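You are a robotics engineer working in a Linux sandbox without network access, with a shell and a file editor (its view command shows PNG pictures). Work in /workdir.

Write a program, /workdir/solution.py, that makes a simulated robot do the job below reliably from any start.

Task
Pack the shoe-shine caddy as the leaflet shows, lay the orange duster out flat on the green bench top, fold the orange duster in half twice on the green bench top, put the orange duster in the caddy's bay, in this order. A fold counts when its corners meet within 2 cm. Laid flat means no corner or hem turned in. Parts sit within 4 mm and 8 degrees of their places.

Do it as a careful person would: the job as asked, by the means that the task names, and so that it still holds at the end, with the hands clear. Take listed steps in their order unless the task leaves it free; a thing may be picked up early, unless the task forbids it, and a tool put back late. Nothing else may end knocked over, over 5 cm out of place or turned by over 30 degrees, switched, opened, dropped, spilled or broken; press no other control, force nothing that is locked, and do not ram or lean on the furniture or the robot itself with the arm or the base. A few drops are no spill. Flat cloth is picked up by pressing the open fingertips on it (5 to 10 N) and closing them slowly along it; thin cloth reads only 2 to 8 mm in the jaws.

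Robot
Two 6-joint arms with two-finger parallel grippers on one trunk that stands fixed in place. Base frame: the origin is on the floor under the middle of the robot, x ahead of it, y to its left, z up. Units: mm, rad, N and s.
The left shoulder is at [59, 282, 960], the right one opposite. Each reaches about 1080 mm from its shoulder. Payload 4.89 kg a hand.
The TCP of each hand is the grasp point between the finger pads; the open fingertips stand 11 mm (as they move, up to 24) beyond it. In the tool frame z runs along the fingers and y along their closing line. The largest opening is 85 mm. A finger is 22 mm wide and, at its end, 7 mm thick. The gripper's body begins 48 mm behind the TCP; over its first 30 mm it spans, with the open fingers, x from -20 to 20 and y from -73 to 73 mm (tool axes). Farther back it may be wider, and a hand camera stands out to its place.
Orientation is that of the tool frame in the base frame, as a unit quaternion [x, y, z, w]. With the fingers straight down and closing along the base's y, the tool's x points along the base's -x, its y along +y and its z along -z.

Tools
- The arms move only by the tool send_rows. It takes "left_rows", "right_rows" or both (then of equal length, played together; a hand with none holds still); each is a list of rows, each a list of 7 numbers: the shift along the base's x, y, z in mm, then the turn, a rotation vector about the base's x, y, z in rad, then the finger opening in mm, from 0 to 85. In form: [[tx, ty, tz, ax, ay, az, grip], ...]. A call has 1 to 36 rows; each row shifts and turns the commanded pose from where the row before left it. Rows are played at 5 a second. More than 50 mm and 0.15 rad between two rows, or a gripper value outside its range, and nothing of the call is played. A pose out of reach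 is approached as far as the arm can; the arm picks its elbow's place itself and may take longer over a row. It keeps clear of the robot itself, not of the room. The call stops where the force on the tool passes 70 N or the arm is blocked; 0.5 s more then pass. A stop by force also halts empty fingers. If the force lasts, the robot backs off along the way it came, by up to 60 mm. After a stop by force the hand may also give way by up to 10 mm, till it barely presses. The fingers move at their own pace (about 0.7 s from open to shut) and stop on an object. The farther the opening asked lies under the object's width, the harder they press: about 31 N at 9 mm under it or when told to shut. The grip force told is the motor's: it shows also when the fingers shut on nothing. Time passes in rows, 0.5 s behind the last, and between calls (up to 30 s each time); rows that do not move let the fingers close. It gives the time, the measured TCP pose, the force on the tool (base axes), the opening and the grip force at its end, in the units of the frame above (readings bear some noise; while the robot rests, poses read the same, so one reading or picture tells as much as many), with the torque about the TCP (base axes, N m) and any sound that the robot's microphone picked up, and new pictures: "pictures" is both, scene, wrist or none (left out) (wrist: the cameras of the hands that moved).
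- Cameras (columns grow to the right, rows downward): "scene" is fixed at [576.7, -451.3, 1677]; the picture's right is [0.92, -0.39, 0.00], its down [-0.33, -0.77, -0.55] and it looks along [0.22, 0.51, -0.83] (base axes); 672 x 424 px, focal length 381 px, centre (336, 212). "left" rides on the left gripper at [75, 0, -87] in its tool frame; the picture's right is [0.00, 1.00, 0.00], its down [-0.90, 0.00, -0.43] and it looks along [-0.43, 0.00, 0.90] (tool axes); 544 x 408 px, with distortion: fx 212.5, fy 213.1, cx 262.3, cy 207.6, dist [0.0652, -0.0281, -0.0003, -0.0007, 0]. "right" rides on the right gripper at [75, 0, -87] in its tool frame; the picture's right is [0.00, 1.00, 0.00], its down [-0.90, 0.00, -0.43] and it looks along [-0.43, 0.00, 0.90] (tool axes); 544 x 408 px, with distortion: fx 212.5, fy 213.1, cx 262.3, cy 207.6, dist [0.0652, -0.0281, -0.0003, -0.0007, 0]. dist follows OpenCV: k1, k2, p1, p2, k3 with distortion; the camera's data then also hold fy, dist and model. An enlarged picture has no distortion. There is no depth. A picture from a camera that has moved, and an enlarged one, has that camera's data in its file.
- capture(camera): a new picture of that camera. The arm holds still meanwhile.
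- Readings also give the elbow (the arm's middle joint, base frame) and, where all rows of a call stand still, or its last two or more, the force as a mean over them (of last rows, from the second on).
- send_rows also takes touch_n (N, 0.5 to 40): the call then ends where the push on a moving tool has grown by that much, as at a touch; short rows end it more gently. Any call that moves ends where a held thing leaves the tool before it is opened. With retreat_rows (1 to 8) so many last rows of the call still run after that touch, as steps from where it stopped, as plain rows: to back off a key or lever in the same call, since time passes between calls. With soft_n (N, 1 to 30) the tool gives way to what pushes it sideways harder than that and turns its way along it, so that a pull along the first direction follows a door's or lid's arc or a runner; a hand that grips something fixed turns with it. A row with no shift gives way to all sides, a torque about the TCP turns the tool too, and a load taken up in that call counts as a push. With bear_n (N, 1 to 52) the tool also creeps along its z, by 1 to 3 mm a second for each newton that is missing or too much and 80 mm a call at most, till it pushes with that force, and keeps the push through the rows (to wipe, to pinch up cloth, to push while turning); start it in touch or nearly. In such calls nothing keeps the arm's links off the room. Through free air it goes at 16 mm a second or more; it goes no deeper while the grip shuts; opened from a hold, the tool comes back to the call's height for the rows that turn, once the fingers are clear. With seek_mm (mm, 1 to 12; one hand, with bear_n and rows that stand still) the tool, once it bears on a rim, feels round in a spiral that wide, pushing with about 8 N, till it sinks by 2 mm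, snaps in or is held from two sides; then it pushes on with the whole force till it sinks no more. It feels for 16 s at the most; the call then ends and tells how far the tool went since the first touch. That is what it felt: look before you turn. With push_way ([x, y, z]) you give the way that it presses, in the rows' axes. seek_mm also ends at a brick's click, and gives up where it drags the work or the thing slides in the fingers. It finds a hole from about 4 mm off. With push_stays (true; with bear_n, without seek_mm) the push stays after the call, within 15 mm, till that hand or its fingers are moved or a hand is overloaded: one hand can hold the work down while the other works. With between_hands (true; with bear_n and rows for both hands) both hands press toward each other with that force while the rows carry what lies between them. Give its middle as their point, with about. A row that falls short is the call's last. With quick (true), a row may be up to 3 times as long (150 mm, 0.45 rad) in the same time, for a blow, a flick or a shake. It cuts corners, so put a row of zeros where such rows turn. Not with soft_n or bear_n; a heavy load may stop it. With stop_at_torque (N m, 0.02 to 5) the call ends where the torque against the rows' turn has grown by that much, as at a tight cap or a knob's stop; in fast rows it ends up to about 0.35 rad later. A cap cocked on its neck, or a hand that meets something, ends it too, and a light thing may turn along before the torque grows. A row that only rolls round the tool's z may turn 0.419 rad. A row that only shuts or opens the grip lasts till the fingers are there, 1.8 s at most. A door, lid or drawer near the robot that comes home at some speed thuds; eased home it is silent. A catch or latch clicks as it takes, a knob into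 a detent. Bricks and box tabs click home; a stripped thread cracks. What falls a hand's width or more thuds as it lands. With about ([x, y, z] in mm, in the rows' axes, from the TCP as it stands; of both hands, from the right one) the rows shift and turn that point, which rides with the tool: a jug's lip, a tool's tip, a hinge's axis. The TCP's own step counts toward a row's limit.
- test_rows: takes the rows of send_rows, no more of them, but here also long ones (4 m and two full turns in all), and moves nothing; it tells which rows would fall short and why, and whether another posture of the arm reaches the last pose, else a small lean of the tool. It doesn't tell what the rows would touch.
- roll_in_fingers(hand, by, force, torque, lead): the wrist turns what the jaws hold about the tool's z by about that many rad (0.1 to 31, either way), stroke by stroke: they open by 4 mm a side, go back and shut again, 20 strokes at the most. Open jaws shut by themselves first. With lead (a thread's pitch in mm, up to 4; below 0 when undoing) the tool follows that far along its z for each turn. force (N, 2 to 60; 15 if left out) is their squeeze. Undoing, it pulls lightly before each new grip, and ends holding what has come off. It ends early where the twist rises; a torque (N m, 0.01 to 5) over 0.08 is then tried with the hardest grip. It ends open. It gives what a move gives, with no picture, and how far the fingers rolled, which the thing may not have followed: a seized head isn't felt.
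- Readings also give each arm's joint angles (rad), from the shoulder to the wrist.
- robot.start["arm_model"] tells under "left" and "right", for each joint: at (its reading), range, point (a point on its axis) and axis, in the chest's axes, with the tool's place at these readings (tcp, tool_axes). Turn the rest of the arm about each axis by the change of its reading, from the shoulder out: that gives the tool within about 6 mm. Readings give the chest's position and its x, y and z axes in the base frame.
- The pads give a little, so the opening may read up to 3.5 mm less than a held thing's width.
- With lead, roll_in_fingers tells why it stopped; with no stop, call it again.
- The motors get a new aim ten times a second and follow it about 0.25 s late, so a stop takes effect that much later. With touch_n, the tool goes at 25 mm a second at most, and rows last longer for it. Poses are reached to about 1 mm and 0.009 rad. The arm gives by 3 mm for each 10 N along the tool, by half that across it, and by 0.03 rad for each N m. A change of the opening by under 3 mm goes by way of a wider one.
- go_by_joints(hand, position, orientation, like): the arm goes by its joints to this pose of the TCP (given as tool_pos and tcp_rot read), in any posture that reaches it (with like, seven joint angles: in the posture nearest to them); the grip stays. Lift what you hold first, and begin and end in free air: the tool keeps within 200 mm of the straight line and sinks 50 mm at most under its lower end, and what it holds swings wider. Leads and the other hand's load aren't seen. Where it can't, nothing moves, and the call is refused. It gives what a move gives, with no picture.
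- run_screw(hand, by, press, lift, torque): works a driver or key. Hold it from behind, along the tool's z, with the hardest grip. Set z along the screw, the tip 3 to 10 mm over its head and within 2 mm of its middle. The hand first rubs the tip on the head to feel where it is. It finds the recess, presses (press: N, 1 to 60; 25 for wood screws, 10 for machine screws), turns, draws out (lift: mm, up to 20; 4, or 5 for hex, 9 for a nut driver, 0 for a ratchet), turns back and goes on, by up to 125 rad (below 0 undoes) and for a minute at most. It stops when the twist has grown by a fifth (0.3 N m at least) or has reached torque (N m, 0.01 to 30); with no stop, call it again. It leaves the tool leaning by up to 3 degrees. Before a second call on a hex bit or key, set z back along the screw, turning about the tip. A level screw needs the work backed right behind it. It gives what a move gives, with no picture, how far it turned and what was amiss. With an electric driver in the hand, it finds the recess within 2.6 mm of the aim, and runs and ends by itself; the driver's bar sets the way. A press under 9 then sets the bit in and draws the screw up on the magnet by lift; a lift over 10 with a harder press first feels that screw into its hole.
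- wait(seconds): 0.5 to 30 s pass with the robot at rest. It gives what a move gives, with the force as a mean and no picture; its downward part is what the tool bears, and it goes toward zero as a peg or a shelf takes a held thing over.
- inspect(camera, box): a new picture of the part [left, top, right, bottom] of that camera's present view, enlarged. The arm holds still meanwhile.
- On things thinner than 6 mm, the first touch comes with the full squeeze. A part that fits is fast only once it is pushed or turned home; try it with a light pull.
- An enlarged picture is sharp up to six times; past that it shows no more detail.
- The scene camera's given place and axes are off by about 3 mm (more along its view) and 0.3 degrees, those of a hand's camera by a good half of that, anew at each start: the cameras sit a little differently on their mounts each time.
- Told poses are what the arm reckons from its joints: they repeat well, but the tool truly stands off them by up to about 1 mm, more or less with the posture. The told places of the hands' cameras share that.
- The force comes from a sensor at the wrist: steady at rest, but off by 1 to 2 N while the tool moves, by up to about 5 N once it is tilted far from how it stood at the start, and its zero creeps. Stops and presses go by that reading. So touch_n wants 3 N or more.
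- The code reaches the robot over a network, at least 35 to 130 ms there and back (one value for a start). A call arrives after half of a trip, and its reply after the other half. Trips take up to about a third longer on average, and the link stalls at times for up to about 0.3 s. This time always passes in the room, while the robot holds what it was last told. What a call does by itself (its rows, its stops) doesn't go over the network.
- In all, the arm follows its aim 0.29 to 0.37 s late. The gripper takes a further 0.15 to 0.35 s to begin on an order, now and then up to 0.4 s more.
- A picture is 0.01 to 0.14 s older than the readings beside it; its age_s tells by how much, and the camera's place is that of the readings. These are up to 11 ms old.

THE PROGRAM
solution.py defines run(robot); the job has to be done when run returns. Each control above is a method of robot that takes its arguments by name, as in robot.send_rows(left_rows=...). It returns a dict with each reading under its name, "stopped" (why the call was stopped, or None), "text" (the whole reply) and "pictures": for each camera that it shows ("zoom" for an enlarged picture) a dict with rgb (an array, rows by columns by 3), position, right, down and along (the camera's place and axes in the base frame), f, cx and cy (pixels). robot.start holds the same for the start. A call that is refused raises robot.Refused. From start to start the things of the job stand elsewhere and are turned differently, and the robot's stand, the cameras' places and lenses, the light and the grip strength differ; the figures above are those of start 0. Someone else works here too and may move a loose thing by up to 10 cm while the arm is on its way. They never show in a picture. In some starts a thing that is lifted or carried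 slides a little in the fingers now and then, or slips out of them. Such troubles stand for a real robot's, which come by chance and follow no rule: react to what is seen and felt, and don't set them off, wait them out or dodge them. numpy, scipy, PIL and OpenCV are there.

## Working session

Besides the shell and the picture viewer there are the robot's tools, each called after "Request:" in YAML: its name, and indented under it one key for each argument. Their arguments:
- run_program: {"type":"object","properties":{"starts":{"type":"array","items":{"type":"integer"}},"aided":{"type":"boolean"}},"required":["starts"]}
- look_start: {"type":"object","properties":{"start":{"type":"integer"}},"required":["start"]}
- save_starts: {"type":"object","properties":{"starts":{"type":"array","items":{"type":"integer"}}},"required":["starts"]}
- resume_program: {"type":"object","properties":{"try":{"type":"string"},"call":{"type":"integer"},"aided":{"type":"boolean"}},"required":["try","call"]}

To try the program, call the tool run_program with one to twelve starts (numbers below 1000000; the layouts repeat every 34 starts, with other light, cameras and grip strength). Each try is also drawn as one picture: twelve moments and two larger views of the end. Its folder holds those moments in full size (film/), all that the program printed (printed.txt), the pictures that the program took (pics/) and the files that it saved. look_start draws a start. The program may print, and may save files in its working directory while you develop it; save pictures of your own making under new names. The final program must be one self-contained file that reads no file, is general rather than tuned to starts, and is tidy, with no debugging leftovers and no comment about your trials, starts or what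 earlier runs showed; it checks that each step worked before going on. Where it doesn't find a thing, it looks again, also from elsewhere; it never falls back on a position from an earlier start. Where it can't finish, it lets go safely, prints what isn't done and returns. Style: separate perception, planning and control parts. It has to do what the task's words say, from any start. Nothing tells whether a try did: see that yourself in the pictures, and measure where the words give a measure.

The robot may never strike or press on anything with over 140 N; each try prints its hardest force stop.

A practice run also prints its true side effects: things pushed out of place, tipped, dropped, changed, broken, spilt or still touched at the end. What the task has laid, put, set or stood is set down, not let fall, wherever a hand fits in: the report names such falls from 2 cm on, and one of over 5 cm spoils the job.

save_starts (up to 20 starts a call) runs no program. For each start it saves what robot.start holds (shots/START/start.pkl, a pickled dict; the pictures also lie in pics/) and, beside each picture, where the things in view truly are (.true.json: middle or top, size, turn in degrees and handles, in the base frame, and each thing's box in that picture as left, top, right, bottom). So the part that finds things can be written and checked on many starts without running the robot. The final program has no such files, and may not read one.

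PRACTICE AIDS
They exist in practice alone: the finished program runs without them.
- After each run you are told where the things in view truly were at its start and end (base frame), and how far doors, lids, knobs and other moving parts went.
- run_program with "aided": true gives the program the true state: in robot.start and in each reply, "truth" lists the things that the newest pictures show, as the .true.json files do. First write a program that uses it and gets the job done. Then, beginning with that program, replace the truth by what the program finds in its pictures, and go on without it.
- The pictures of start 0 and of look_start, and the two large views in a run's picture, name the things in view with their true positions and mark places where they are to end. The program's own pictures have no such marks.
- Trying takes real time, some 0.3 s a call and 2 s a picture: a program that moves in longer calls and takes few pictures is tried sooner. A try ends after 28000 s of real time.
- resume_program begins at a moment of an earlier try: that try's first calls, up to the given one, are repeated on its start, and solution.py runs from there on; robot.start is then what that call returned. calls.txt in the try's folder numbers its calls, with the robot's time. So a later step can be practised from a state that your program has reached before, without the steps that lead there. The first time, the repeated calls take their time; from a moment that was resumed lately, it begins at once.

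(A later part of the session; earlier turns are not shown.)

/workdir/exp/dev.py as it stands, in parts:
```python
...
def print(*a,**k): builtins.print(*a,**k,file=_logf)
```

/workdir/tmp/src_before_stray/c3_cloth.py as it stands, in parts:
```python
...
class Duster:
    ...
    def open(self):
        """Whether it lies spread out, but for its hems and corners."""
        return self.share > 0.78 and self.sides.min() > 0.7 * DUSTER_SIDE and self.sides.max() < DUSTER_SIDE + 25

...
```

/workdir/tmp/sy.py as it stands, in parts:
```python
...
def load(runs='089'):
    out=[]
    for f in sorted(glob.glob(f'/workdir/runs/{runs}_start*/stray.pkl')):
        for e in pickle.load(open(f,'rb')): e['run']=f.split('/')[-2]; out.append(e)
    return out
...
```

```bash
cd /workdir; for f in dev cl pk drop c0 v c1 rs x1; do echo "=== $f"; cat exp/$f.py; done
```

```text
=== dev

# ---------------- dev helpers ----------------
import time, pickle, os
START=int(os.getcwd().split("start")[-1]) if "start" in os.getcwd() else 0
class Spy:
    """wraps the robot: logs calls, keeps truth and pictures"""
    def __init__(s,robot,verbose=True):
        s._r=robot; s.start=robot.start; s.Refused=robot.Refused; s.n=0; s.t0=time.time(); s.log=[]; s.hist=[]; s.verbose=verbose
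        s.truth={t['name']:t for t in robot.start.get('truth',[])}; s.last=robot.start
    def __getattr__(s,name):
        f=getattr(s._r,name)
        def call(**k):
            r=f(**k); s.n+=1
            if 'left_tool_pos' in r: s.last=r
            s.hist.append((s.n,name,k,{a:b for a,b in r.items() if a!='pictures'}))
            s.truth.update({t['name']:t for t in r.get('truth',[])})
            for c,p in (r.get('pictures') or {}).items(): s.log.append((s.n,c,p,r.get('truth')))
            known=('left_','right_','clock','chest','left joints allow','right joints allow')
            extra=[l for l in r['text'].split('\n') if not l.startswith(known) and 'of its own' not in l and l.strip()]
            extra=[l for l in extra if 'changed by as much' not in l and 'stops so far' not in l and 'hardest press' not in l]
            if extra and s.verbose and name not in('capture','inspect'): print('      call',s.n,name,'|'.join(extra)[:75])
            return r
        return call
    def save(s): pickle.dump(s.log,open('log.pkl','wb')); pickle.dump(s.hist,open('hist.pkl','wb'))
    def show(s,tag,*hs):
        l=s.last; print(f"[{s.n} t={l['clock']} real={time.time()-s.t0:.0f}]",tag,*[f"{h[0].upper()} {l[h+'_tool_pos']} F{l[h+'_force']} w{l[h+'_gripper_width']} gf{l[h+'_gripper_force']}" for h in hs])
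    def duster(s,quiet=False):
        d=s.truth.get('orange duster')
        if d and not quiet:
            C=np.array(d['own_corners']); print('     duster own',C.astype(int).tolist(),'sides',np.linalg.norm(C-np.roll(C,-1,0),axis=1).astype(int).tolist(),'top',d['top_z'],'open',d['lies_open'])
        return d
_logf=open('dev.txt','a',buffering=1)
import builtins
def print(*a,**k): builtins.print(*a,**k,file=_logf)
=== cl
import os
START=int(os.getcwd().split('start')[-1]); VAR=START//34
def P(x,y,z,yaw=0,lean=(0,0)): return Pose(np.array([x,y,z],float),yaw,np.array(lean,float))
def reach(H,h,pose,way=None):
    a=H.arms[h]
    for t in np.arange(0,1.2,0.04):
        w=unit((pose.pos-a.base)[:2])
        if way is not None: w=way*np.sign(way@w)
        p=replace(pose,lean=w*t)
        if a.reaches(p): return p
    print('UNREACHABLE',h,pose); return pose
def bench(R):
    b=np.array(R.truth['green bench top']['top']); return b[0]-355,b[1]
def look(H,h,c,z=1060):
    H.move({h:[reach(H,h,P(c[0]+10,c[1],z))]},opening={h:85}); v=H.enlarged(h,[100,0,425,240]); H.robot.duster()
    x0,by=bench(H.robot); g=Grid([x0,by+14],[x0+480,by+520],1.0); im=v.sample(v.rgb,g.points(742))
    m=(orangeness(im)>0.03)&(im[...,2]<0.6*im[...,0]); m=ndimage.binary_opening(ndimage.binary_fill_holes(m))
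    o=trace_outline(m,g); print('     area',int(np.sqrt(cv2.contourArea(o.astype(np.float32)))),'rect',np.round(cv2.minAreaRect(o.astype(np.float32))[1]))
    return find_corners(o)
def touch(H,h,zmax=772):
    for i in range(3):
        H.move({h:[H.pose(h).at_height(750)]},touch_n=4,step=10)
        if H.pose(h).pos[2]<zmax: break
def pinch(H,hs,w,force=7,n=3):
    for h in hs: touch(H,h)
    H.work_jaws({h:[w,*np.linspace(w,8,n+1)[1:]] for h in hs},bear_n=force); H.robot.show('bear',*hs)
    H.work_jaws({h:[0,0] for h in hs}); H.robot.show('pinched',*hs)
def ny(a,ref=0): return ref+wrap(a-ref,np.pi)
def match(cs,p): return min(cs,key=lambda k:np.linalg.norm(k.tip-np.array(p[:2])))
=== pk
SPY=PLACE=None; STRAY=[]
np.set_printoptions(precision=1,suppress=True,linewidth=200)
def note(tag,part=None,*a):
    R=SPY; t=R.truth.get(part.name) if part else None; head=f"[{R.n} {R.last['clock']}] {tag} {part.name if part else ''}"
    if tag=='pick':
        fr,found,st=a; g=st.grasp
        print(head,f"{g.hand} pitch {g.pitch} grip {g.grip} yaw {st.pose.yaw:.2f} open {st.opening} found {found:.2f} moved",fr[:2,3]-part.frame[:2,3],'err',fr[:2,3]-t['centre'][:2] if t else None, '' if part.kind.round or not t else f"{np.degrees(wrap(yaw_of(fr)-np.radians(t['yaw']),np.pi)):.1f}")
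    elif tag=='gripped': print(head,R.last[a[0]+'_gripper_width'],R.last[a[0]+'_gripper_force'],R.last[a[0]+'_force'])
    elif tag=='held':
        hold,found,st=a; g=st.grasp; pose=PLACE.hands.pose(g.hand); nom=pose.frame@g.hold; now=pose.frame@hold
        mid=np.array([0,0,part.kind.cap.high/2+.25])
        print(head,f'found {found:.2f} yaw {pose.yaw:.2f} tip {st.tip:.2f} foot shift',now[:3,3]-nom[:3,3],f'tilt {np.degrees(np.arccos(min(1,now[:3,2]@nom[:3,2]))):.1f}','true',(t['centre']-out_of(nom,mid),t['tilt']) if t else None)
        R.extra.append((R.n,part.name,pose.frame,g.hold,PLACE.hands.mounts[g.hand],PLACE.hands.width(g.hand),t))
    elif tag=='caddy': print(head,f'found {a[1]:.2f} moved',a[0][:2,3]-PLACE.scene.caddy[:2,3],f'yaw {np.degrees(yaw_of(a[0])):.2f}')
    elif tag in('down','seek','slide'): print(head,PLACE.hands.pose(a[0]).pos-a[1].pos,R.last[a[0]+'_force'],R.last[a[0]+'_ft_torque'],(a[2] or '')[:30])
    elif tag=='surveyed': print(head,[(p.name[:3]+p.name[-3:],None if p.frame is None else np.round(np.linalg.norm(p.frame[:2,3]-R.truth[p.name]['centre'][:2]),1).item()) for p in PLACE.scene.loose if p.frame is None or np.linalg.norm(p.frame[:2,3]-R.truth[p.name]['centre'][:2])>4])
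    elif tag=='stray':
        sights,xy,fr,me,fo=a; sc=PLACE.scene
        STRAY.append(dict(n=R.n,name=part.name,xy=xy,truth=t,caddy=sc.caddy,bench=sc.bench,leaflet=[(f,(p.half_length,p.half_width,p.low,p.high,p.rounding,p.middle)) for f,p in sc.leaflet],
            parts=[(p.frame,p.hole,p.packed) for p in sc.parts],sights=[{k:v for k,v in s.__dict__.items() if k not in('tones','likeness')} for s in sights])); pickle.dump(STRAY,open('stray.pkl','wb'))
        print(head,len(sights),'spot err',xy-t['centre'][:2],'true z',t['centre'][2],'tilt',t['tilt'],*(() if fr is None else('err',out_of(fr,part.kind.middle)-t['centre'],f'tilt {np.degrees(tilt_of(fr)):.0f} merit {me:.2f} found {fo:.2f}')))
    elif tag=='trip':
        p=a[0]; print(head,p and f'{p.pick.grasp.hand} pitch {p.pick.grasp.pitch:.2f} grip {p.pick.grasp.grip:.0f} seats {p.seats} put tilt {tilt_of(p.put.frame):.1f} cost {p.cost:.0f} real {time.time()-R.t0:.0f}')
    elif tag=='left':
        c=R.truth['shoe-shine caddy']
        print(head,f'packed {part.packed} found {a[2]:.2f}',a[1][:2,3]-PLACE.scene.seat(part)[:2,3],'true in caddy',turn2(-np.radians(c['yaw']+90))@(np.array(t['centre'][:2])-c['centre'][:2])-part.hole,'foot',t['foot_top_z'][0],'tilt',t['tilt'],'caddy',c['centre'][:2],c['yaw'])
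    else: print(head,*a)
def run(robot):
    global SPY,PLACE
    SPY=R=Spy(robot); PLACE=place=Workplace(R); R.extra=[]; sc=place.scene
    try:
        place.get_bearings(); x0,by=bench(R)
        print('bench err',sc.bench-[x0,by-695],'caddy err',sc.caddy[:2,3]-[x0+220,by-110],'leaflet',[(f[:2,3],round(np.degrees(yaw_of(f)),1),p.half_width) for f,p in sc.leaflet[1:]],R.truth.get('leaflet',{}).get('centre'))
        place.calibrate('right'); print('mount',place.hands.mounts['right'][:3,3],'caddy err',sc.caddy[:2,3]-[x0+220,by-110])
        Packer(place).pack()
    except Trouble as e: print('GAVE UP',e)
    finally:
        pickle.dump(R.extra,open('extra.pkl','wb')); R.save(); print('real',time.time()-R.t0)
=== drop

RNG=np.random.default_rng(START+1000); DONE=set(); _convey=Packer.convey; _pack_part=Packer.pack_part; Packer.TRIES=6
def convey(self,part,grasp,way):
    if len(way)>1 and part not in DONE:
        DONE.add(part)
        if RNG.random()<0.5:
            H=self.hands; h=grasp.hand; rows=H.rows_along({h:way},{},30,2)[h]; k=int(len(rows)*RNG.uniform(0.25,1.0))-3; k=max(k,0)
            rows=rows[:k+4]; rows[k:,6]=min(grasp.width+14,85); H.send({h:rows}); print('DROP',part.name,H.pose(h).pos-self.scene.caddy[:3,3]); self.check_hold(part,grasp)
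    _convey(self,part,grasp,way)
def pack_part(self,part):
    try: _pack_part(self,part)
    except Trouble as e: print('SKIPPED',e); self.scene.parts.remove(part)
Packer.convey=convey; Packer.pack_part=pack_part
=== c0
SPY=PLACE=None; SEEN=[]; VERB=0; RNG=np.random.default_rng(START)
np.set_printoptions(precision=1,suppress=True,linewidth=200)
def own(): return np.array(SPY.truth['orange duster']['own_corners'])
def which(p):
    d=np.linalg.norm(own()[:,:2]-p[:2],axis=1); return f'{d.argmin()}' if d.min()<22 else '-'
def ints(a): return np.round(a).astype(int).tolist()
def gaps(way):
    C=own(); pairs=min(([(0,1),(2,3)],[(0,3),(1,2)]),key=lambda ps:sum(np.linalg.norm(C[i]-C[j]) for i,j in ps))
    out=[]
    for i,j in sorted(pairs,key=lambda p:-C[p[0],1]):
        v=(C[i]-C[j])*np.sign(C[i,2]-C[j,2]+1e-3); out.append(ints([v[:2]@way,v[:2]@left_of(way),v[2]]))
    return out
def spreadof(): C=own(); return f'SPREAD {np.linalg.norm(C[:,None]-C,axis=2).max():.0f} xy {np.linalg.norm(C[:,None,:2]-C[:,:2],axis=2).max():.0f}'
def packet(way,spine):
    C=own(); P=(C-C[C[:,2].argmin()])[np.argsort(C[:,2])]; return spreadof(),ints(np.c_[P[:,:2]@way,P[:,:2]@spine,P[:,2]][1:])
def cloth_note(tag,part=None,*a):
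    R=SPY; H=PLACE.hands; head=f"[{R.n}] {tag}"
    if tag=='seen':
        d=a[0]; t=R.truth['orange duster']; C=own(); SEEN.append((R.n,d.outline,t,PLACE.hands.mounts))
        if d.open: x=f"in {d.turned_in:.0f} true {ints(np.linalg.norm(C-np.roll(C,-1,0),axis=1)-270)} z {ints(C[:,2]-741)}"
        elif min(d.misfit(270,135),d.misfit(135,135))<25: x=f"{ints(np.r_[d.sides,d.diagonals])} top {t['top_z']}"
        else: x=' '.join(f'{which(k.tip)}:{k.score:.1f}' for k in d.corners[:4])
        print(head,f"{d.share:.2f}/{t['lies_open']}",x,'' if d.whole else 'CUT')
    elif tag=='plan': cloth_note.plan=' '.join(f"{h[0]}:{which(p.edge)}" for h,p in a[0].pinches.items())
    elif tag=='pinched': print(head,cloth_note.plan,*[f"w{H.width(h)} g{H.squeeze(h):.0f}" for h,p in a[0].pinches.items()])
    elif tag in('laid','lifted'): print(head,*[f"{h[0]} w{H.width(h)}" for h in a[0].pinches])
    elif tag=='flaw': print('    wipe',f"{np.degrees(wrap(angle_of(a[0].way)-a[1].yaw)):.0f}deg",ints([d for _,d in a[0].spots]))
    elif tag=='wiped' and VERB: print(head,H.force(a[0].holder),H.force(other(a[0].holder)),H.pose(other(a[0].holder)).pos)
    elif tag=='flat': print('FLAT')
    elif tag=='fold1': print('FOLD1',*gaps(a[0]))
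    elif tag=='fold2': print('FOLD2',*packet(*a))
    elif tag=='stowed':
        hd,d,F=a; (h,p),=hd.pinches.items(); w=-turn2(hd.paths[h][-1].yaw-hd.grips[h].yaw)@p.inward
        print('STOWED',*packet(w,left_of(w)),'wall',ints(BAY.side_distance(into(F.scene.caddy,np.c_[d.outline,0*d.outline[:,0]])).max()),'turn',ints(np.degrees(wrap(d.yaws[0]-yaw_of(F.scene.caddy),np.pi/2))))
        tip=d.tips[(d.tips@w).argmax()]; inw=unit(d.tips.mean(0)-tip)
        F.place.travel(h,hd.paths[h][-1].moved(70*UP),8.); F.cloth.pat(h,[tip+x*inw for x in (45,28,12)],757); F.look(8); print('PAT',*packet(w,left_of(w)))
note=cloth_note
=== v
REC=[]; CUR={}; BUDGET=[250,1300]
def state():
    t=SPY.truth['orange duster']; return dict(n=SPY.n,C=own(),open=t['lies_open'],top=t['top_z'])
def record(kind,**k): REC.append(dict(kind=kind,after=state(),**k)); pickle.dump(REC,open('rec.pkl','wb'))
def vnote(tag,part=None,*a):
    H=PLACE.hands
    if tag=='stowedx': pass
    elif tag=='turned': CUR.update(spine=a[1],width=CUR['w'])
    elif tag=='laid': CUR['w']=H.width(next(iter(a[0].paths))); cloth_note(tag,part,*a)
    elif tag=='neaten':
        d,way,length,F=a; rims,out=d.lanes(way); curls=[int(d.curl(r,out)) for r in rims]
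        if length>200: record('fold1',way=way); print('FOLD1',curls,*gaps(way))
        else: record('fold2',way=way,**CUR); print('FOLD2',curls if (rims[0]-rims[2])@CUR['spine']<0 else curls[::-1],*packet(way,CUR['spine']))
    elif tag=='stowed':
        hd,d,F,way,spine=a; (h,p),=hd.pinches.items(); T=turn2(hd.paths[h][-1].yaw-hd.grips[h].yaw); way,spine=T@way,T@spine
        def show(d): record('stow',way=way,spine=spine,corner=STOW['corner'],width=CUR['w']); print('STOWED',*packet(way,spine),'wall',ints(BAY.side_distance(into(F.scene.caddy,np.c_[d.outline,0*d.outline[:,0]])).max()),'turn',ints(np.degrees(wrap(d.yaws[0]-yaw_of(F.scene.caddy),np.pi/2))))
        show(d)
        if d.misfit(135,135)<40:
            tip=d.tips[(d.tips@(way-spine)).argmax()]; out=unit(tip-d.tips.mean(0))
            if not STOW['corner']: rims,o=d.lanes(-way); F.cloth.stroke_out(rims[1],o,0,757); show(F.look(8))
            F.cloth.stroke_out(tip-3*out,out,0,757); show(F.look(8))
    else:
        cloth_note(tag,part,*a)
        if tag=='seen' and (SPY.n>BUDGET[0] or time.time()-SPY.t0>BUDGET[1]): raise KeyError('budget')
note=vnote
def vary():
    STOW.update(corner=START in (1,3,5,7,10,16)); TURN.update(opening=42. if START in (1,2,5,6,10,14) else 48.); print(STOW['corner'],TURN['opening'])
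def cloth(place):
    try: Folder(place).finish()
    except KeyError as e: print(e)
=== c1
def run(robot):
    global SPY,PLACE
    SPY=R=Spy(robot); PLACE=place=Workplace(R); vary()
    try:
        place.get_bearings(); place.calibrate('right'); place.calibrate('left'); cloth(place)
    except Trouble as e: print('GAVE UP',e)
    finally:
        pickle.dump(SEEN,open('seen.pkl','wb')); R.save(); print('real',time.time()-R.t0)
=== rs
import json
def resume(robot,name):
    global SPY,PLACE,VERB
    VERB=1; SPY=R=Spy(robot); PLACE=place=Workplace(R); sc=place.scene; T={}; note.f=1
    for c in ('scene','left','right'):
        for t in json.load(open(f'/workdir/shots/{START%34}/pics/000_{c}.true.json'))['things']: T[t['name']]=t
    b=np.array(T['green bench top']['top']); sc.bench=b[:2]-[355,695]; sc.caddy=frame_at((b[0]-135,b[1]-110,740),0)
    f=frame_at((b[0]+140,b[1]-40,740)); sc.leaflet=[(f@frame_at(turn=(0,LEAFLET_SLOPE,0)),Prism.box((0,90),(-250,250),(0,305)))]
    S=pickle.load(open(f'/workdir/runs/{name}/seen.pkl','rb')); place.hands.mounts=S[0][3]
    F=Folder(place); F.site=next(find_sites(place.arms,sc,F.expected)); return F
def heights(): return 'z',(own()[:,2]-741).astype(int),'sides',np.linalg.norm(own()-np.roll(own(),-1,0),axis=1).astype(int)
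def run(robot):
    try: experiment(robot)
    except Trouble as e: print('GAVE UP',e)
    finally: pickle.dump(SEEN,open('seen.pkl','wb')); SPY.save(); print('real',time.time()-SPY.t0)
def pop():
    L=open('/workdir/tmp/queue.txt').read().split('\n'); open('/workdir/tmp/queue.txt','w').write('\n'.join(L[1:])); print('VARIANT',L[0]); return eval(L[0])
def pic(H,h,box=(162,125,362,275)): H.sight(h,box)
=== x1
def experiment(robot):
    V=pop(); STOW.update(V)
    F=resume(robot,f'067_start{START}'); N={7:109,10:124,16:178,3:185,4:189,14:162,2:198}[START]
    r=[r for r in pickle.load(open(f'/workdir/runs/067_start{START}/rec.pkl','rb')) if r['after']['n']==N][0]
    way,spine=r['way'],r['spine']; o=[x for x in pickle.load(open(f'/workdir/runs/067_start{START}/seen.pkl','rb')) if x[0]==N][0][1]
    order=np.argsort(r['after']['C'][:,2]); d=Duster(o); CUR['w']=0; H=F.hands
    hd=plan_stow(F.arms,F.scene,d,way-spine); (h,p),=hd.pinches.items(); C=F.cloth; T=[np.eye(2)]
    def show(tag,look=False):
        if look: F.look(8)
        else: SPY.capture(camera='scene'); T[0]=turn2(H.pose(h).yaw-hd.grips[h].yaw)
        P=own()[order]; P=P-(P[0] if look else tip_of(H.pose(h)))
        print(tag,spreadof(),*ints(np.c_[P[:,:2]@T[0]@way,P[:,:2]@T[0]@spine,P[:,2]]),f'w{H.width(h)}')
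    P=r['after']['C'][order]; P=P-P[0]; print('before',order,*ints(np.c_[P[:,:2]@way,P[:,:2]@spine,P[:,2]]))
    C.take(hd); show('pinched')
    if V.get('inplace'):
        base=H.pose(h); C.carry({h:[base.moved(at(8*p.inward,35))]},step=15); show('lifted')
        C.unpinch(hd); F.expected=d.middle; show('DOWN',True); record('fold2',way=way,corner=V); return
    C.carry({h:hd.paths[h][:6]},step=25); show('hang')
    C.carry({h:hd.paths[h][6:]},step=25); show('laid')
    C.unpinch(hd)
    F.expected=out_of(F.scene.caddy,at(BAY.middle,0))[:2]
    show('STOWED',True); record('stow',way=T[0]@way,corner=V)
```

```bash
cd /workdir; cat src/c3_cloth.py
```

```text
# ======================================================================================
# Perception: the duster
# ======================================================================================

ALONG_HEM = 13.0  # from a corner to the middle of the fingers that work on it
FLAT = 10.0  # how far a hem or corner of the flat duster may seem to fall short


def orangeness(rgb):
    """Above zero on the duster, below it on the green bench; half-way at the border."""
    rgb = rgb.astype(np.float32)
    return (rgb[..., 0] - 1.1 * rgb[..., 1]) / (rgb[..., 0] + rgb[..., 1] + 20.0)


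@dataclass
class Corner:
    """A sharp tip of the duster's outline. Its two sides run from it in the outline's sense."""
    tip: np.ndarray
    before: np.ndarray
    after: np.ndarray
    score: float

    @property
    def inward(self):
        return unit(self.before + self.after)


def trace_outline(mask, grid):
    """The largest outline of a mask, anticlockwise in the base frame, a point each mm."""
    contours, _ = cv2.findContours(mask.astype(np.uint8), cv2.RETR_EXTERNAL, cv2.CHAIN_APPROX_NONE)
    if not contours:
        return None
    line = grid.place(max(contours, key=cv2.contourArea)[:, 0, ::-1])
    if len(line) < 50:
        return None
    line = ndimage.gaussian_filter1d(line, 1.0, axis=0, mode="wrap")
    if cv2.contourArea(line.astype(np.float32), True) < 0:
        line = line[::-1]
    line = np.vstack([line, line[:1]])
    run = np.r_[0, np.cumsum(np.linalg.norm(np.diff(line, axis=0), axis=1))]
    marks = np.arange(0, run[-1], 1.0)
    return np.c_[np.interp(marks, run, line[:, 0]), np.interp(marks, run, line[:, 1])]


def fit_line(points):
    """A point of the line, its way from the first point to the last, and the misfit."""
    middle = points.mean(0)
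    _, spread, axes = np.linalg.svd(points - middle, full_matrices=False)
    way = axes[0] * np.sign((points[-1] - points[0]) @ axes[0])
    return middle, way, spread[1] / np.sqrt(len(points))


def cross2(a, b):
    return a[..., 0] * b[..., 1] - a[..., 1] * b[..., 0]


def find_corners(outline):
    """The outline's tips, best first: sharp, square ones with straight sides score near 1."""
    count = len(outline)
    back, forth = np.roll(outline, 9, 0) - outline, np.roll(outline, -9, 0) - outline
    bend = np.pi - np.arctan2(cross2(forth, back), np.sum(forth * back, 1)) % (2 * np.pi)
    peaks = (bend == ndimage.maximum_filter1d(bend, 19, mode="wrap")) & (bend > 0.6)
    corners = []
    for i in np.flatnonzero(peaks):
        sides = [outline[(i + sense * np.arange(4, 46)) % count] for sense in (-1, 1)]
        (a, way_a, _), (b, way_b, _) = [fit_line(side[:16]) for side in sides]
        if cross2(way_b, way_a) < 0.25:
            continue
        tip = a + way_a * cross2(b - a, way_b) / cross2(way_a, way_b)
        (_, before, misfit_a), (_, after, misfit_b) = [fit_line(side) for side in sides]
        opening = np.arctan2(cross2(after, before), after @ before)
        blunt = max(np.linalg.norm(outline - tip, axis=1).min() - 1.0, 0.0)
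        skew = (opening - np.pi / 2) / (0.3 if opening > np.pi / 2 else 0.5)
        flaws = skew ** 2 + (blunt / 1.5) ** 2 + (misfit_a ** 2 + misfit_b ** 2) / 1.2 ** 2
        corners.append(Corner(tip if blunt < 3 else outline[i], before, after, float(1 / (1 + flaws))))
    return sorted(corners, key=lambda corner: -corner.score)


@dataclass
class Flaw:
    """A hem or corner that falls short of the full square."""
    way: np.ndarray  # out of the square
    depth: float
    spots: list  # points of the square's rim, each with the depth there


@dataclass
class Duster:
    """The duster as it shows from above."""
    outline: np.ndarray
    whole: bool = True  # whether the sight took in all of it
    shadows: callable = None  # gives how dark the thin shadows on it are, at some points

    @staticmethod
    def oblong(middle, way, length, width):
        """How it would show, neatly folded."""
        rim = Prism(length / 2, width / 2, 0, 0).rim(0)[:, :2]
        outline = np.linspace(rim, np.roll(rim, -1, 0), 100, endpoint=False).swapaxes(0, 1).reshape(-1, 2)
        return Duster(middle + outline @ turn2(angle_of(way)).T)

    @cached_property
    def share(self):
        """The part of its full area that it covers."""
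        return cv2.contourArea(self.outline.astype(np.float32)) / DUSTER_SIDE ** 2

    @cached_property
    def middle(self):
        return (self.outline.min(0) + self.outline.max(0)) / 2

    @cached_property
    def corners(self):
        return find_corners(self.outline)

    @cached_property
    def yaws(self):
        """The ways out of the four sides of the smallest box round it."""
        return np.radians(cv2.minAreaRect(self.outline.astype(np.float32))[2]) + np.arange(4) * np.pi / 2

    @cached_property
    def tips(self):
        """The outermost points toward the corners of that box, anticlockwise."""
        return self.outline[(self.outline @ heading(self.yaws + np.pi / 4)).argmax(0)]

    @property
    def sides(self):
        return np.linalg.norm(np.roll(self.tips, -1, 0) - self.tips, axis=1)

    @property
    def side_middles(self):
        return (np.roll(self.tips, -1, 0) + self.tips) / 2

    @property
    def diagonals(self):
        return np.linalg.norm(self.tips[:2] - self.tips[2:], axis=1)

    def inset(self, point):
        """How far a point lies inside its outline."""
        return cv2.pointPolygonTest(self.outline.astype(np.float32), tuple(map(float, point)), True)

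    def misfit(self, length, width):
        """By how much its sides and diagonals differ from those of an oblong, at the most."""
        return max(np.abs(np.sort(self.sides) - (width, width, length, length)).max(),
                   np.abs(self.diagonals - np.hypot(length, width)).max())

    @property
    def open(self):
        """Whether it lies spread out, but for its hems and corners."""
        return self.share > 0.78 and self.sides.min() > 0.7 * DUSTER_SIDE and self.sides.max() < DUSTER_SIDE + 25

    def reach(self, yaw, across):
        """Where the outline begins and ends along a way, on a line so far to its left."""
        local = self.outline @ turn2(yaw)
        off = np.abs(local[:, 1] - across)
        along = local[off < off.min() + 1.0, 0]
        return along.min(), along.max()

    @cached_property
    def flaws(self):
        """How far each hem and each corner may be turned in. What a width lacks is laid to both its ends."""
        flaws = []
        for yaw in self.yaws:
            across = self.outline @ left_of(heading(yaw))
            stations = np.linspace(across.min() + 18, across.max() - 18, 4)
            spans = np.array([self.reach(yaw, y) for y in stations])
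            depths = DUSTER_SIDE - np.ptp(spans, axis=1)
            rim = np.c_[spans[:, 0] + DUSTER_SIDE, stations] @ turn2(yaw).T
            flaws.append(Flaw(heading(yaw), depths[1:3].max(), [spot for spot in zip(rim, depths) if spot[1] > 4]))
        for yaw in self.yaws + np.pi / 4:
            chord = (self.outline @ heading(yaw)).max() - 20
            low, high = self.reach(yaw - np.pi / 2, chord)
            depth = (high - low) / 2 - 20
            flaws.append(Flaw(heading(yaw), depth, [(turn2(yaw) @ (chord + 20 + depth, -(low + high) / 2), depth)]))
        return flaws

    def flap_shows(self, flaw):
        """Whether something lies turned in on top there: its edge then casts a shadow."""
        aside = np.arange(-10, 11, 5)[:, None] * left_of(flaw.way)
        bands = (rim - (depth + np.arange(3, depth + 14))[:, None, None] * flaw.way + aside for rim, depth in flaw.spots)
        return any(np.median(self.shadows(band).max(0)) > 0.1 for band in bands)

    @property
    def turned_in(self):
        if not self.open:
            return np.inf
        return max(0.7 * self.misfit(DUSTER_SIDE, DUSTER_SIDE), *(flaw.depth for flaw in self.flaws))

    def lanes(self, way):
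        """The ends and the middle of the side that faces a way, and the way square out of that side."""
        side = np.argmax((self.side_middles - self.middle) @ way)
        a, b = self.tips[side], self.tips[(side + 1) % 4]
        along = unit(b - a)
        return [a + ALONG_HEM * along, (a + b) / 2, b - ALONG_HEM * along], -left_of(along)

    def curl(self, rim, outward):
        """How far in from a point of the rim the shadow of a turned-back hem or fold lies; 0 if there is none."""
        depths = np.arange(6, 92)
        lane = rim - depths[:, None, None] * outward + np.arange(-6, 7, 3)[:, None] * left_of(outward)
        shadow = np.median(ndimage.maximum_filter1d(self.shadows(lane), 5, axis=0), axis=1)
        return depths[shadow > 0.14].max(initial=2) - 2


def thin_shadows(rgb, mask):
    """How much darker than its surroundings each pixel well inside a mask is."""
    light = cv2.GaussianBlur(np.log(rgb[..., :2].sum(2, dtype=np.float32) + 10), (0, 0), 1.0)
    core = ndimage.binary_erosion(mask, iterations=4)
    return (ndimage.grey_closing(light * core, 11) - light) * core


def find_duster(sight, scene, z):
    """The duster's outline on the level plane at height z, or None."""
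    hidden, wooden = sight.hidden.copy(), np.zeros_like(sight.hidden)
    for frame, piece in scene.things():
        sight.cover(wooden if piece in (BAY, *BAY_WALLS) else hidden, out_of(frame, piece.corners))
    orange = sight.likeness["orange"]
    if not (orange > 0.7).any():
        return None
    warmth = sight.tones[..., 1] + 0.35 * sight.tones[..., 0]  # the same in light and in shade
    warmer_than_wood = warmth - np.median(warmth[orange > 0.7]) + 0.1
    dye = np.where(wooden, warmer_than_wood > 0, orange + sight.likeness["brown"] + sight.likeness["red"])
    border = np.where(wooden, warmer_than_wood, orangeness(sight.rgb) - 0.03)

    def dyed_patch(grid, iterations):
        points = grid.points(z)
        dyed = (sight.sample(dye, points) > 0.5) & sight.shows(points, hidden) & scene.on_bench(points[..., :2], -3)
        return largest_patch(ndimage.binary_opening(dyed, iterations=iterations)), points

    coarse = Grid(scene.bench - 20, scene.bench + BENCH_SIZE, 4.0)
    patch, points = dyed_patch(coarse, 1)
    if sight.sample(orange, points)[patch].sum() * coarse.step ** 2 < 2000:
        return None
    grid = Grid(points[patch].min(0)[:2] - 120, points[patch].max(0)[:2] + 120, 1.0)
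    patch, points = dyed_patch(grid, 2)
    mask = ndimage.binary_dilation(patch, iterations=4) & (sight.sample(border, points) > 0)
    mask = ndimage.binary_opening(ndimage.binary_fill_holes(ndimage.binary_closing(mask, iterations=2)))
    outline = trace_outline(mask, grid)
    cut = ndimage.binary_dilation(mask, iterations=3) & ~sight.shows(points)
    shadows = partial(grid.read, thin_shadows(sight.sample(sight.rgb, points), mask))
    return None if outline is None else Duster(outline, not cut.any(), shadows)
```

```bash
cd /workdir; cat src/f_cloth_plan.py
```

```text
# ======================================================================================
# Planning: the duster
# ======================================================================================

SIDES = {"left": 1.0, "right": -1.0}
CLOTH_Z = BENCH_Z + 2
ROLL_TILL = 24.0


def fingers_at(arm, point, yaw, width=0.0, lean=(0.0, 0.0), level=False):
    """The pose with the fingertips at a point, leant outward no more than the reach asks for; or None.
    With level, it leans only so that both fingertips stay equally high."""
    outward = unit((point - arm.base)[:2])
    way = heading(yaw) * np.sign(heading(yaw) @ outward) if level else outward
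    for extra in np.arange(0, 0.62 if level else 1.1, 0.05):
        pose = Pose(np.zeros(3), yaw, lean + extra * way)
        low_corner = FINGER_HALF * abs(pose.rot[2, 0]) * UP
        pose = pose.moved(point + low_corner - fingertip(width) * pose.rot[:, 2])
        if arm.reaches(pose) and arm.solve(pose)[0][2] > 0.42:
            return pose
    return None


def tip_of(pose, width=0.0):
    return pose.pos + fingertip(width) * pose.rot[:, 2]


def paths_are_clear(arms, scene, paths, width, margin=4.0):
    """Whether hands that go through their poses in step keep clear of each other and of the things."""
    if any(pose is None for path in paths.values() for pose in path):
        return False
    fixed = [(frame, piece) for frame, piece in scene.things() + scene.room() + [TRUNK] if piece not in (BENCH_TOP, BAY)]
    for poses in zip(*paths.values()):
        poses = dict(zip(paths, poses))
        for hand, pose in poses.items():
            second = arms[other(hand)]
            pieces = arm_pieces(second, poses.get(other(hand)) or parked_pose(second, scene))
            crowded = np.linalg.norm((pose.pos - second.base)[:2]) < 315
            if crowded or clearance(arms[hand], pose, width, fixed + pieces) < margin:
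                return False
    return True


def leaning_cost(paths):
    return sum(max(pose.lean @ pose.lean for pose in path) for path in paths.values())


@dataclass(frozen=True, eq=False)
class Pinch:
    """A hold on the duster: the jaws close along `inward`, from a hem or fold at `edge` into the cloth."""
    edge: np.ndarray
    inward: np.ndarray
    opening: float = 36.0
    outside: float = 0.0  # how far beyond the edge the outer pad comes down
    force: float = 7.0
    step: float = 0.0  # how much lower the outer fingertip has to be, to touch the bench beside a stack
    z: float = CLOTH_Z

    def roll(self, opening):
        return self.step / (max(opening, ROLL_TILL) + 7)

    @property
    def taken(self):
        """The length of cloth that ends up between the pads."""
        return self.opening - self.outside

    def poses(self, arm):
        """The poses that set the open fingertips on it, the camera on one side or the other."""
        point = at(self.edge + (self.opening / 2 - self.outside) * self.inward, self.z)
        yaws = (wound(arm, Pose(point, angle_of(self.inward) + turn)).yaw for turn in (np.pi / 2, -np.pi / 2))
        poses = (fingers_at(arm, point, yaw, self.opening, self.roll(self.opening) * self.inward, True) for yaw in yaws)
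        return [pose for pose in poses if pose and hover(arm, pose)]


@dataclass
class Handling:
    """One hand or two pinch the duster and take it along their paths."""
    pinches: dict
    grips: dict
    paths: dict
    cost: float

    @property
    def force(self):
        return max(pinch.force for pinch in self.pinches.values())

    @property
    def way(self):
        return next(iter(self.pinches.values())).inward


def by_ease(plans):
    return sorted(filter(None, plans), key=lambda plan: plan.cost)


def easiest(plans):
    return next(iter(by_ease(plans)), None)


def best_handling(arms, scene, pinches, paths_for, width=0.0, near=None):
    """The easiest way to take these pinches along paths_for(grips), or None. It may be told where the hands are."""
    handlings = []
    for poses in itertools.product(*(pinch.poses(arms[hand]) for hand, pinch in pinches.items())):
        grips = dict(zip(pinches, poses))
        paths = paths_for(grips)
        whole = {hand: [hover(arms[hand], grips[hand]), grips[hand], *paths[hand]] for hand in grips}
        if paths_are_clear(arms, scene, whole, max(width, *(pinch.opening for pinch in pinches.values()))):
            cost = sum(6 * grips[hand].lean @ grips[hand].lean + max(strain(arms[hand], pose) for pose in path) / 8
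                       + (near[hand].turn_to(grips[hand]) + np.linalg.norm(near[hand].pos - grips[hand].pos) / 300 if near else 0)
                       for hand, path in whole.items())
            handlings.append(Handling(pinches, grips, paths, cost + leaning_cost(paths)))
    return easiest(handlings)


@dataclass(frozen=True, eq=False)
class Site:
    """A free square of the bench, on which the duster is drawn out."""
    middle: np.ndarray
    yaw: float

    # Where the fingertips pass as they draw it toward the robot: ahead of the middle, and over the bench.
    DRAW = ((185, 285), (110, 215), (30, 130), (-50, 55), (-110, 14))

    def point(self, ahead, left, height):
        return at(self.middle + turn2(self.yaw) @ (ahead, left), BENCH_Z + height)

    def paths(self, arms, yaws, span, stations):
        """Each hand's poses through some stations, the two a span apart."""
        return {hand: [fingers_at(arms[hand], self.point(ahead, SIDES[hand] * span / 2, height), yaw)
                       for ahead, height in stations] for hand, yaw in yaws.items()}


def find_sites(arms, scene, near):
    """Sites that both hands can work on, the best first; those beside `near` are liked better."""
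    half = DUSTER_SIDE / 2
    rim = Prism(half, half, 0, 0).rim(0)[:, :2]
    rim = np.linspace(rim, np.roll(rim, 1, 0), 7).reshape(-1, 2)
    roomy = []
    for middle in Grid(scene.bench + half, scene.bench + BENCH_SIZE - half, 25.0).points(0)[..., :2].reshape(-1, 2):
        for yaw in (-0.5, -0.25, 0.0, 0.25, 0.5) if abs(middle[1]) < 520 and 400 < middle[0] < 900 else ():
            points = middle + rim @ turn2(yaw).T
            if scene.on_bench(points, 40).all():
                points = np.c_[points, np.full(len(points), BENCH_Z + 10)]
                room = min(piece.distance(into(frame, points)).min() for frame, piece in scene.things())
                if room > 35:
                    roomy.append((Site(middle, yaw), room))

    def cost(site, room):
        far = max(np.linalg.norm((site.point(half, SIDES[hand] * half, 0) - arms[hand].base)[:2]) for hand in HANDS)
        close = min(np.linalg.norm((site.point(-half, y, 0) - arm.base)[:2]) for arm in arms.values() for y in (-half, 0, half))
        across = scene.side_of(site.middle) != scene.side_of(near)
        return ((max(far - 840, 0) / 100) ** 2 + (max(370 - close, 0) / 50) ** 2 + (max(90 - room, 0) / 50) ** 2
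                + 1.5 * across + site.yaw ** 2)

    def workable(site):
        yaws = {hand: site.yaw - SIDES[hand] * np.pi / 2 for hand in HANDS}
        return paths_are_clear(arms, scene, site.paths(arms, yaws, DUSTER_SIDE, site.DRAW), 40, 15)

    def within_reach(site):
        corners = {hand: site.point(half + 10, SIDES[hand] * half, 0)[:2] for hand in HANDS}
        return all(Pinch(corner, unit(site.middle - corner)).poses(arms[hand]) for hand, corner in corners.items())

    sites = [site for site, _ in sorted(roomy, key=lambda one: cost(*one))]
    return filter(workable, itertools.chain(filter(within_reach, sites), sites))


def corner_pinches(corner, toward):
    """Pinches at a corner, the best first, each with the way of the hem that leads from it toward a point."""
    if corner.before @ corner.after > 0.5 or corner.score < 0.15:
        along = left_of(corner.inward) * np.sign(left_of(corner.inward) @ (toward - corner.tip))
        return [(Pinch(corner.tip, corner.inward, opening), along) for opening in (44.0, 54.0)]
    hems = [turn2(turn) @ corner.inward for turn in (np.pi / 4, -np.pi / 4)]
    inward, along = sorted(hems, key=lambda hem: hem @ (toward - corner.tip))
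    pinches = (Pinch(corner.tip + ALONG_HEM * along, inward), Pinch(corner.tip, corner.inward, 44.0),
               Pinch(corner.tip + ALONG_HEM * inward, along))
    return [(pinch, along) for pinch in pinches]


def plan_spread(arms, scene, site, left, right, misses):
    """Lift the duster by two corners till it hangs over the site, and draw it out there.
    A hand that has missed a corner tries another pinch."""
    pinches, hems = {}, {}
    for hand, corner, second in (("left", left, right), ("right", right, left)):
        within_reach = [one for one in corner_pinches(corner, second.tip) if one[0].poses(arms[hand])]
        if not within_reach:
            return None
        pinches[hand], hems[hand] = within_reach[misses[hand] % len(within_reach)]

    def paths_for(grips):
        tips = {hand: tip_of(pose)[:2] for hand, pose in grips.items()}
        middle, line = (tips["left"] + tips["right"]) / 2, tips["left"] - tips["right"]
        turn = wrap(site.yaw + np.pi / 2 - angle_of(line))
        turns = {hand: turn + wrap(angle_of(line) - angle_of(-SIDES[hand] * hems[hand])) for hand in HANDS}
        goal = site.point(site.DRAW[0][0], 0, 0)[:2]
        lift = {hand: [fingers_at(arms[hand], at(middle + share * (goal - middle) + SIDES[hand] * turn2(share * turn) @ line / 2,
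                                                 BENCH_Z + height), grips[hand].yaw + share * turns[hand])
                       for share, height in ((0, 60), (0.1, 200), (0.3, 290), (0.55, 300), (0.8, 300))] for hand in HANDS}
        draw = site.paths(arms, {hand: grips[hand].yaw + turns[hand] for hand in HANDS}, np.linalg.norm(line), site.DRAW)
        return {hand: lift[hand] + draw[hand] for hand in HANDS}

    return best_handling(arms, scene, pinches, paths_for)


def pair_promise(duster, a, b):
    """How likely two tips are to be the ends of one hem, and to leave the duster flat when spread."""
    distance = np.linalg.norm(a.tip - b.tip)
    if distance < 95:
        return 0.0
    ends = [np.linalg.norm(duster.outline - corner.tip, axis=1).argmin() for corner in (a, b)]
    around = abs(wrap(ends[0] - ends[1], len(duster.outline)))
    one_hem = abs(around - DUSTER_SIDE) < 25 and distance > 0.85 * around
    return ((0.06 + a.score) * (0.06 + b.score) * min(distance / 180, 1.0)
            * (3.0 if one_hem else 0.05 if distance > DUSTER_SIDE + 15 else 1.0))


def plan_spreads(arms, scene, site, duster, misses):
    """Two-handed spreads that can be done, the most promising first. The far corners are liked best:
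    they trailed in the last spread, and to draw the duster out by them turns it over."""
    def promise(a, b):
        trailing = np.clip(((a.tip + b.tip) / 2 - duster.middle) @ heading(site.yaw) / 130, -1, 1)
        return pair_promise(duster, a, b) * (1 + 0.4 * unit(a.tip - b.tip) @ across) * (8.0 if duster.open else 2.0) ** trailing

    across = left_of(heading(site.yaw))
    pairs = [(a, b) for a, b in itertools.permutations(duster.corners[:8], 2)
             if unit(a.tip - b.tip) @ across > -0.3 and promise(a, b) > 0]
    pairs.sort(key=lambda pair: -promise(*pair))
    beside = scene.side_of(duster.middle) == scene.side_of(site.middle)
    return filter(None, (plan_spread(arms, scene, site, *pair, misses) for pair in pairs[:24] if beside))


def plan_move(arms, scene, site, pinch):
    """Take the duster up with one hand and draw it out over the site, passing over the bay if need be."""
    def handling(hand, aside):
        points = [at(pinch.edge, BENCH_Z + 80), at(pinch.edge, BENCH_Z + 330)]
        sides = scene.side_of(pinch.edge), scene.side_of(site.middle)
        if sides[0] != sides[1]:
            points += [out_of(scene.caddy, (-120, 190 * side, 400)) for side in (sides[0], 0, sides[1])]
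        points += [site.point(ahead, aside * SIDES[hand], height) for ahead, height in ((70, 370), (20, 230), (-40, 110), (-110, 14))]
        pans = np.array([angle_of(point - arms[hand].base) for point in points])
        return best_handling(arms, scene, {hand: pinch}, lambda grips: {
            hand: [fingers_at(arms[hand], point, grips[hand].yaw + pan) for point, pan in zip(points, pans - pans[0])]})

    return easiest(handling(hand, aside) for hand in HANDS for aside in (0, 70))


def plan_lowering(arms, scene, site, hand, start):
    """Poses that lay down what hangs from a hand: on the site if it can, else close by, else none."""
    tip = tip_of(start)
    inward = unit((arms[hand].base - tip)[:2])
    goals = [site.point(-60, aside * SIDES[hand], 0) for aside in (0, 70, 130)] + [tip[:2] + 60 * inward, tip]
    paths = ([fingers_at(arms[hand], at(xy, z), start.yaw) for xy, z in
              (((tip[:2] + goal[:2]) / 2, tip[2]), (goal, BENCH_Z + 70), (goal, scene.floor_at(goal) + 14))] for goal in goals)
    return next((path for path in paths if paths_are_clear(arms, scene, {hand: path}, 40)), [start])


STROKE = dict(shut=12.0, wide=84.0, clear=2.0, force=6.0)


def plan_strokes(arms, scene, rims, outward, near=None, z=CLOTH_Z):
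    """Each hand holds the duster down with one fingertip while the other, just clear of it,
    strokes what is curled up or turned in out to a point of the rim; or None."""
    shut, wide = STROKE["shut"], STROKE["wide"]
    pinches = {hand: Pinch(rim, -outward, shut, shut - wide, STROKE["force"], step=-STROKE["clear"], z=z)
               for hand, rim in rims.items()}
    shift = at((wide - shut) / 2 * outward, fingertip(wide) - fingertip(shut))
    return best_handling(arms, scene, pinches, lambda grips: {hand: [grip.moved(shift)] for hand, grip in grips.items()}, wide, near)


def plan_stroke(arms, scene, rim, outward, z=CLOTH_Z, near=None):
    """One stroke by either hand, aslant if need be; or None."""
    plans = (easiest(plan_strokes(arms, scene, {hand: rim}, turn2(slant) @ outward, near, z) for hand in HANDS)
             for slant in (0, 0.4, -0.4, 0.8, -0.8))
    return next(filter(None, plans), None)


def plan_turn(arms, scene, pinches, length, style):
    """Turn the pinched hem over like a page, to lie so far from where it is; or None."""
    def path(hand, grip):
        pinch = pinches[hand]
        radius = length / 2 - pinch.taken
        for share in np.linspace(0, 1, 9)[1:]:
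            ahead = length / 2 - radius * np.cos(np.pi * share) - style["short"] * share
            height = style["low"] * share + style["high"] * radius * np.sin(np.pi * share)
            yield fingers_at(arms[hand], at(pinch.edge + ahead * pinch.inward, CLOTH_Z + height), grip.yaw,
                             lean=-style["pitch"] * share * pinch.inward)

    return best_handling(arms, scene, pinches, lambda grips: {hand: list(path(hand, grip)) for hand, grip in grips.items()})


FIRST = dict(opening=36.0, pitch=0.0, low=10.0, short=12.0, high=0.8)


def plan_first_fold(arms, scene, site, duster):
    """Both hands take the far corners over to the near ones, or else the other way.
    It is done in a way that leaves the second fold within reach; or None."""
    def handling(tips, hands):
        along, way = unit(tips[1] - tips[0]), unit(tips[2] + tips[3] - tips[0] - tips[1])
        edges = tips[0] + ALONG_HEM * along, tips[1] - ALONG_HEM * along
        return plan_turn(arms, scene, {hand: Pinch(edge, way, FIRST["opening"]) for hand, edge in zip(hands, edges)}, DUSTER_SIDE, FIRST)

    def leads_on(fold):
        halved = Duster.oblong(duster.middle + DUSTER_SIDE / 4 * fold.way, fold.way, DUSTER_SIDE / 2, DUSTER_SIDE)
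        return any(plan_second_folds(arms, scene, halved, -fold.way))

    folds = by_ease(handling(np.roll(duster.tips, first, 0), hands) for first in range(4) for hands in (HANDS, HANDS[::-1]))
    return next((fold for sense in (-1, 1) for fold in folds
                 if sense * fold.way @ heading(site.yaw) > 0.7 and leads_on(fold)), None)


TURN = dict(opening=48.0, outside=5.0, force=14.0, pitch=0.8, low=12.0, short=5.0, high=0.85, shift=12.0, step=2.0)


def plan_second_folds(arms, scene, duster, spine):
    """One hand takes both layers at a short end and turns it over.
    Gives the ways to do so that leave the bay within reach, the easiest first."""
    def handling(hand, start, end):
        pinch = Pinch(start + TURN["shift"] * spine, unit(end - start), TURN["opening"], TURN["outside"], TURN["force"], step=TURN["step"])
        return plan_turn(arms, scene, {hand: pinch}, np.linalg.norm(end - start), TURN)

    def leads_on(fold):
        packet = Duster.oblong(duster.middle + DUSTER_SIDE / 4 * fold.way, spine, DUSTER_SIDE / 2, DUSTER_SIDE / 2)
        return plan_stow(arms, scene, packet, fold.way - spine)

    ends = duster.side_middles[int(duster.sides[1] < duster.sides[0])::2]
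    return filter(leads_on, by_ease(easiest(handling(hand, *pair) for hand in HANDS) for pair in (ends, ends[::-1])))


STOW = dict(slant=0.9, opening=62.0, outside=6.0, force=12.0, step=3.0, end=35.0)


def plan_stow(arms, scene, duster, loose):
    """Pinch the folded duster where its four corners meet, on the side `loose`, carry it to the bay and draw it
    out there, square to the walls; or None."""
    middle = duster.tips.mean(0)
    tip = duster.tips[(duster.tips @ loose).argmax()]
    pinch = Pinch(tip, unit(middle - tip), STOW["opening"], STOW["outside"], STOW["force"], step=STOW["step"])
    held = tip + pinch.taken * pinch.inward
    hanging = ((duster.outline - held) @ pinch.inward).max()

    def handling(hand, turn, pitch):
        back = turn2(turn) @ pinch.inward
        end = out_of(scene.caddy, at(BAY.middle, 0))[:2] + (held - middle) @ pinch.inward * back
        draw = [at(end + STOW["slant"] * min(height - STOW["end"], hanging) * back, BENCH_Z + CADDY_FLOOR + height)
                for height in (hanging + 75, hanging + 9, hanging / 2, STOW["end"])]
        lift = [at(held + ahead * pinch.inward, BENCH_Z + z)
                for ahead, z in ((5, 30), (0.3 * hanging, hanging), (0.3 * hanging, hanging + 90))]
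        stations = list(zip([*lift, (lift[-1] + draw[0]) / 2, *draw], (0, 0, 0, 0.5, 1, 1, 1, 1), (0.1, 1, 1, 1, 1, 1, 0.5, 0.1)))
        return best_handling(arms, scene, {hand: pinch}, lambda grips: {
            hand: [fingers_at(arms[hand], point, grips[hand].yaw + share * turn, lean=-pitch * steep * turn2(share * turn) @ pinch.inward)
                   for point, share, steep in stations]})

    turns = wrap(yaw_of(scene.caddy) + np.arange(4) * np.pi / 2 - angle_of(duster.tips[1] - duster.tips[0]))
    plans = (easiest(handling(hand, turn, pitch) for hand in HANDS for turn in turns) for pitch in (0.8, 0.4, 0.0))
    return next(filter(None, plans), None)
```

```bash
cd /workdir; ls runs | wc -l; ls runs/089_start1 | head -30; cat > tmp/jumps.py <<'E'
import pickle,glob,numpy as np,collections
out=collections.defaultdict(set)
for f in sorted(glob.glob('/workdir/runs/0*_start*/hist.pkl')):
    try: H=pickle.load(open(f,'rb'))
    except Exception: continue
    last={}; near={}
    for n,name,k,r in H:
        for h in('left','right'):
            p=r.get(h+'_tool_pos')
            if p is None: continue
            for nm,c in last.items():
                if p[2]<c[2]+75 and np.hypot(p[0]-c[0],p[1]-c[1])<(260 if 'duster' in nm or 'caddy' in nm else 70) and 'caddy' not in nm: near[nm]=True
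        for t in r.get('truth') or []:
            c=t.get('centre')
            if c is None: continue
            nm=t['name']
            if nm in last and np.hypot(c[0]-last[nm][0],c[1]-last[nm][1])>30 and not near.get(nm):
                out[(int(f.split('start')[1].split('/')[0]),nm)].add((f.split('/')[3][:3],n,int(np.hypot(c[0]-last[nm][0],c[1]-last[nm][1]))))
            last[nm]=c; near[nm]=False
            for h in('left','right'):
                p=r.get(h+'_tool_pos')
                if p is not None and np.linalg.norm(np.array(p)-c)<(260 if 'duster' in nm else 80) and 'caddy' not in nm: near[nm]=True
for k,v in sorted(out.items()): print(k,sorted(v)[:4])
E
python3 tmp/jumps.py | head -60
```

```text
213
calls.txt
dev.txt
extra.pkl
film
film.png
hist.pkl
log.pkl
pics
printed.txt
solution.py
stray.pkl
(1, 'black buffing brush') [('089', 66, 44)]
(2, 'black wax tin') [('089', 458, 425)]
(2, 'brown dauber') [('089', 360, 36)]
(2, 'orange duster') [('050', 13, 494), ('051', 13, 509), ('052', 14, 481), ('053', 13, 480)]
(3, 'cream wax tin') [('089', 484, 52), ('089', 486, 48)]
(7, 'brown dauber') [('089', 205, 91)]
(7, 'orange duster') [('082', 8, 430), ('085', 8, 426), ('087', 8, 432)]
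(8, 'cream dauber') [('062', 36, 39), ('062', 106, 38)]
(10, 'cream dauber') [('089', 183, 70)]
(10, 'orange duster') [('083', 8, 447), ('086', 8, 435), ('088', 8, 453)]
(13, 'black dauber') [('064', 55, 35)]
(13, 'black wax tin') [('089', 472, 302)]
(13, 'brown dauber') [('064', 55, 50)]
(40, 'blue cream pot') [('089', 60, 56)]
(40, 'cream wax tin') [('089', 818, 275)]
(43, 'red cream pot') [('089', 222, 35)]
```

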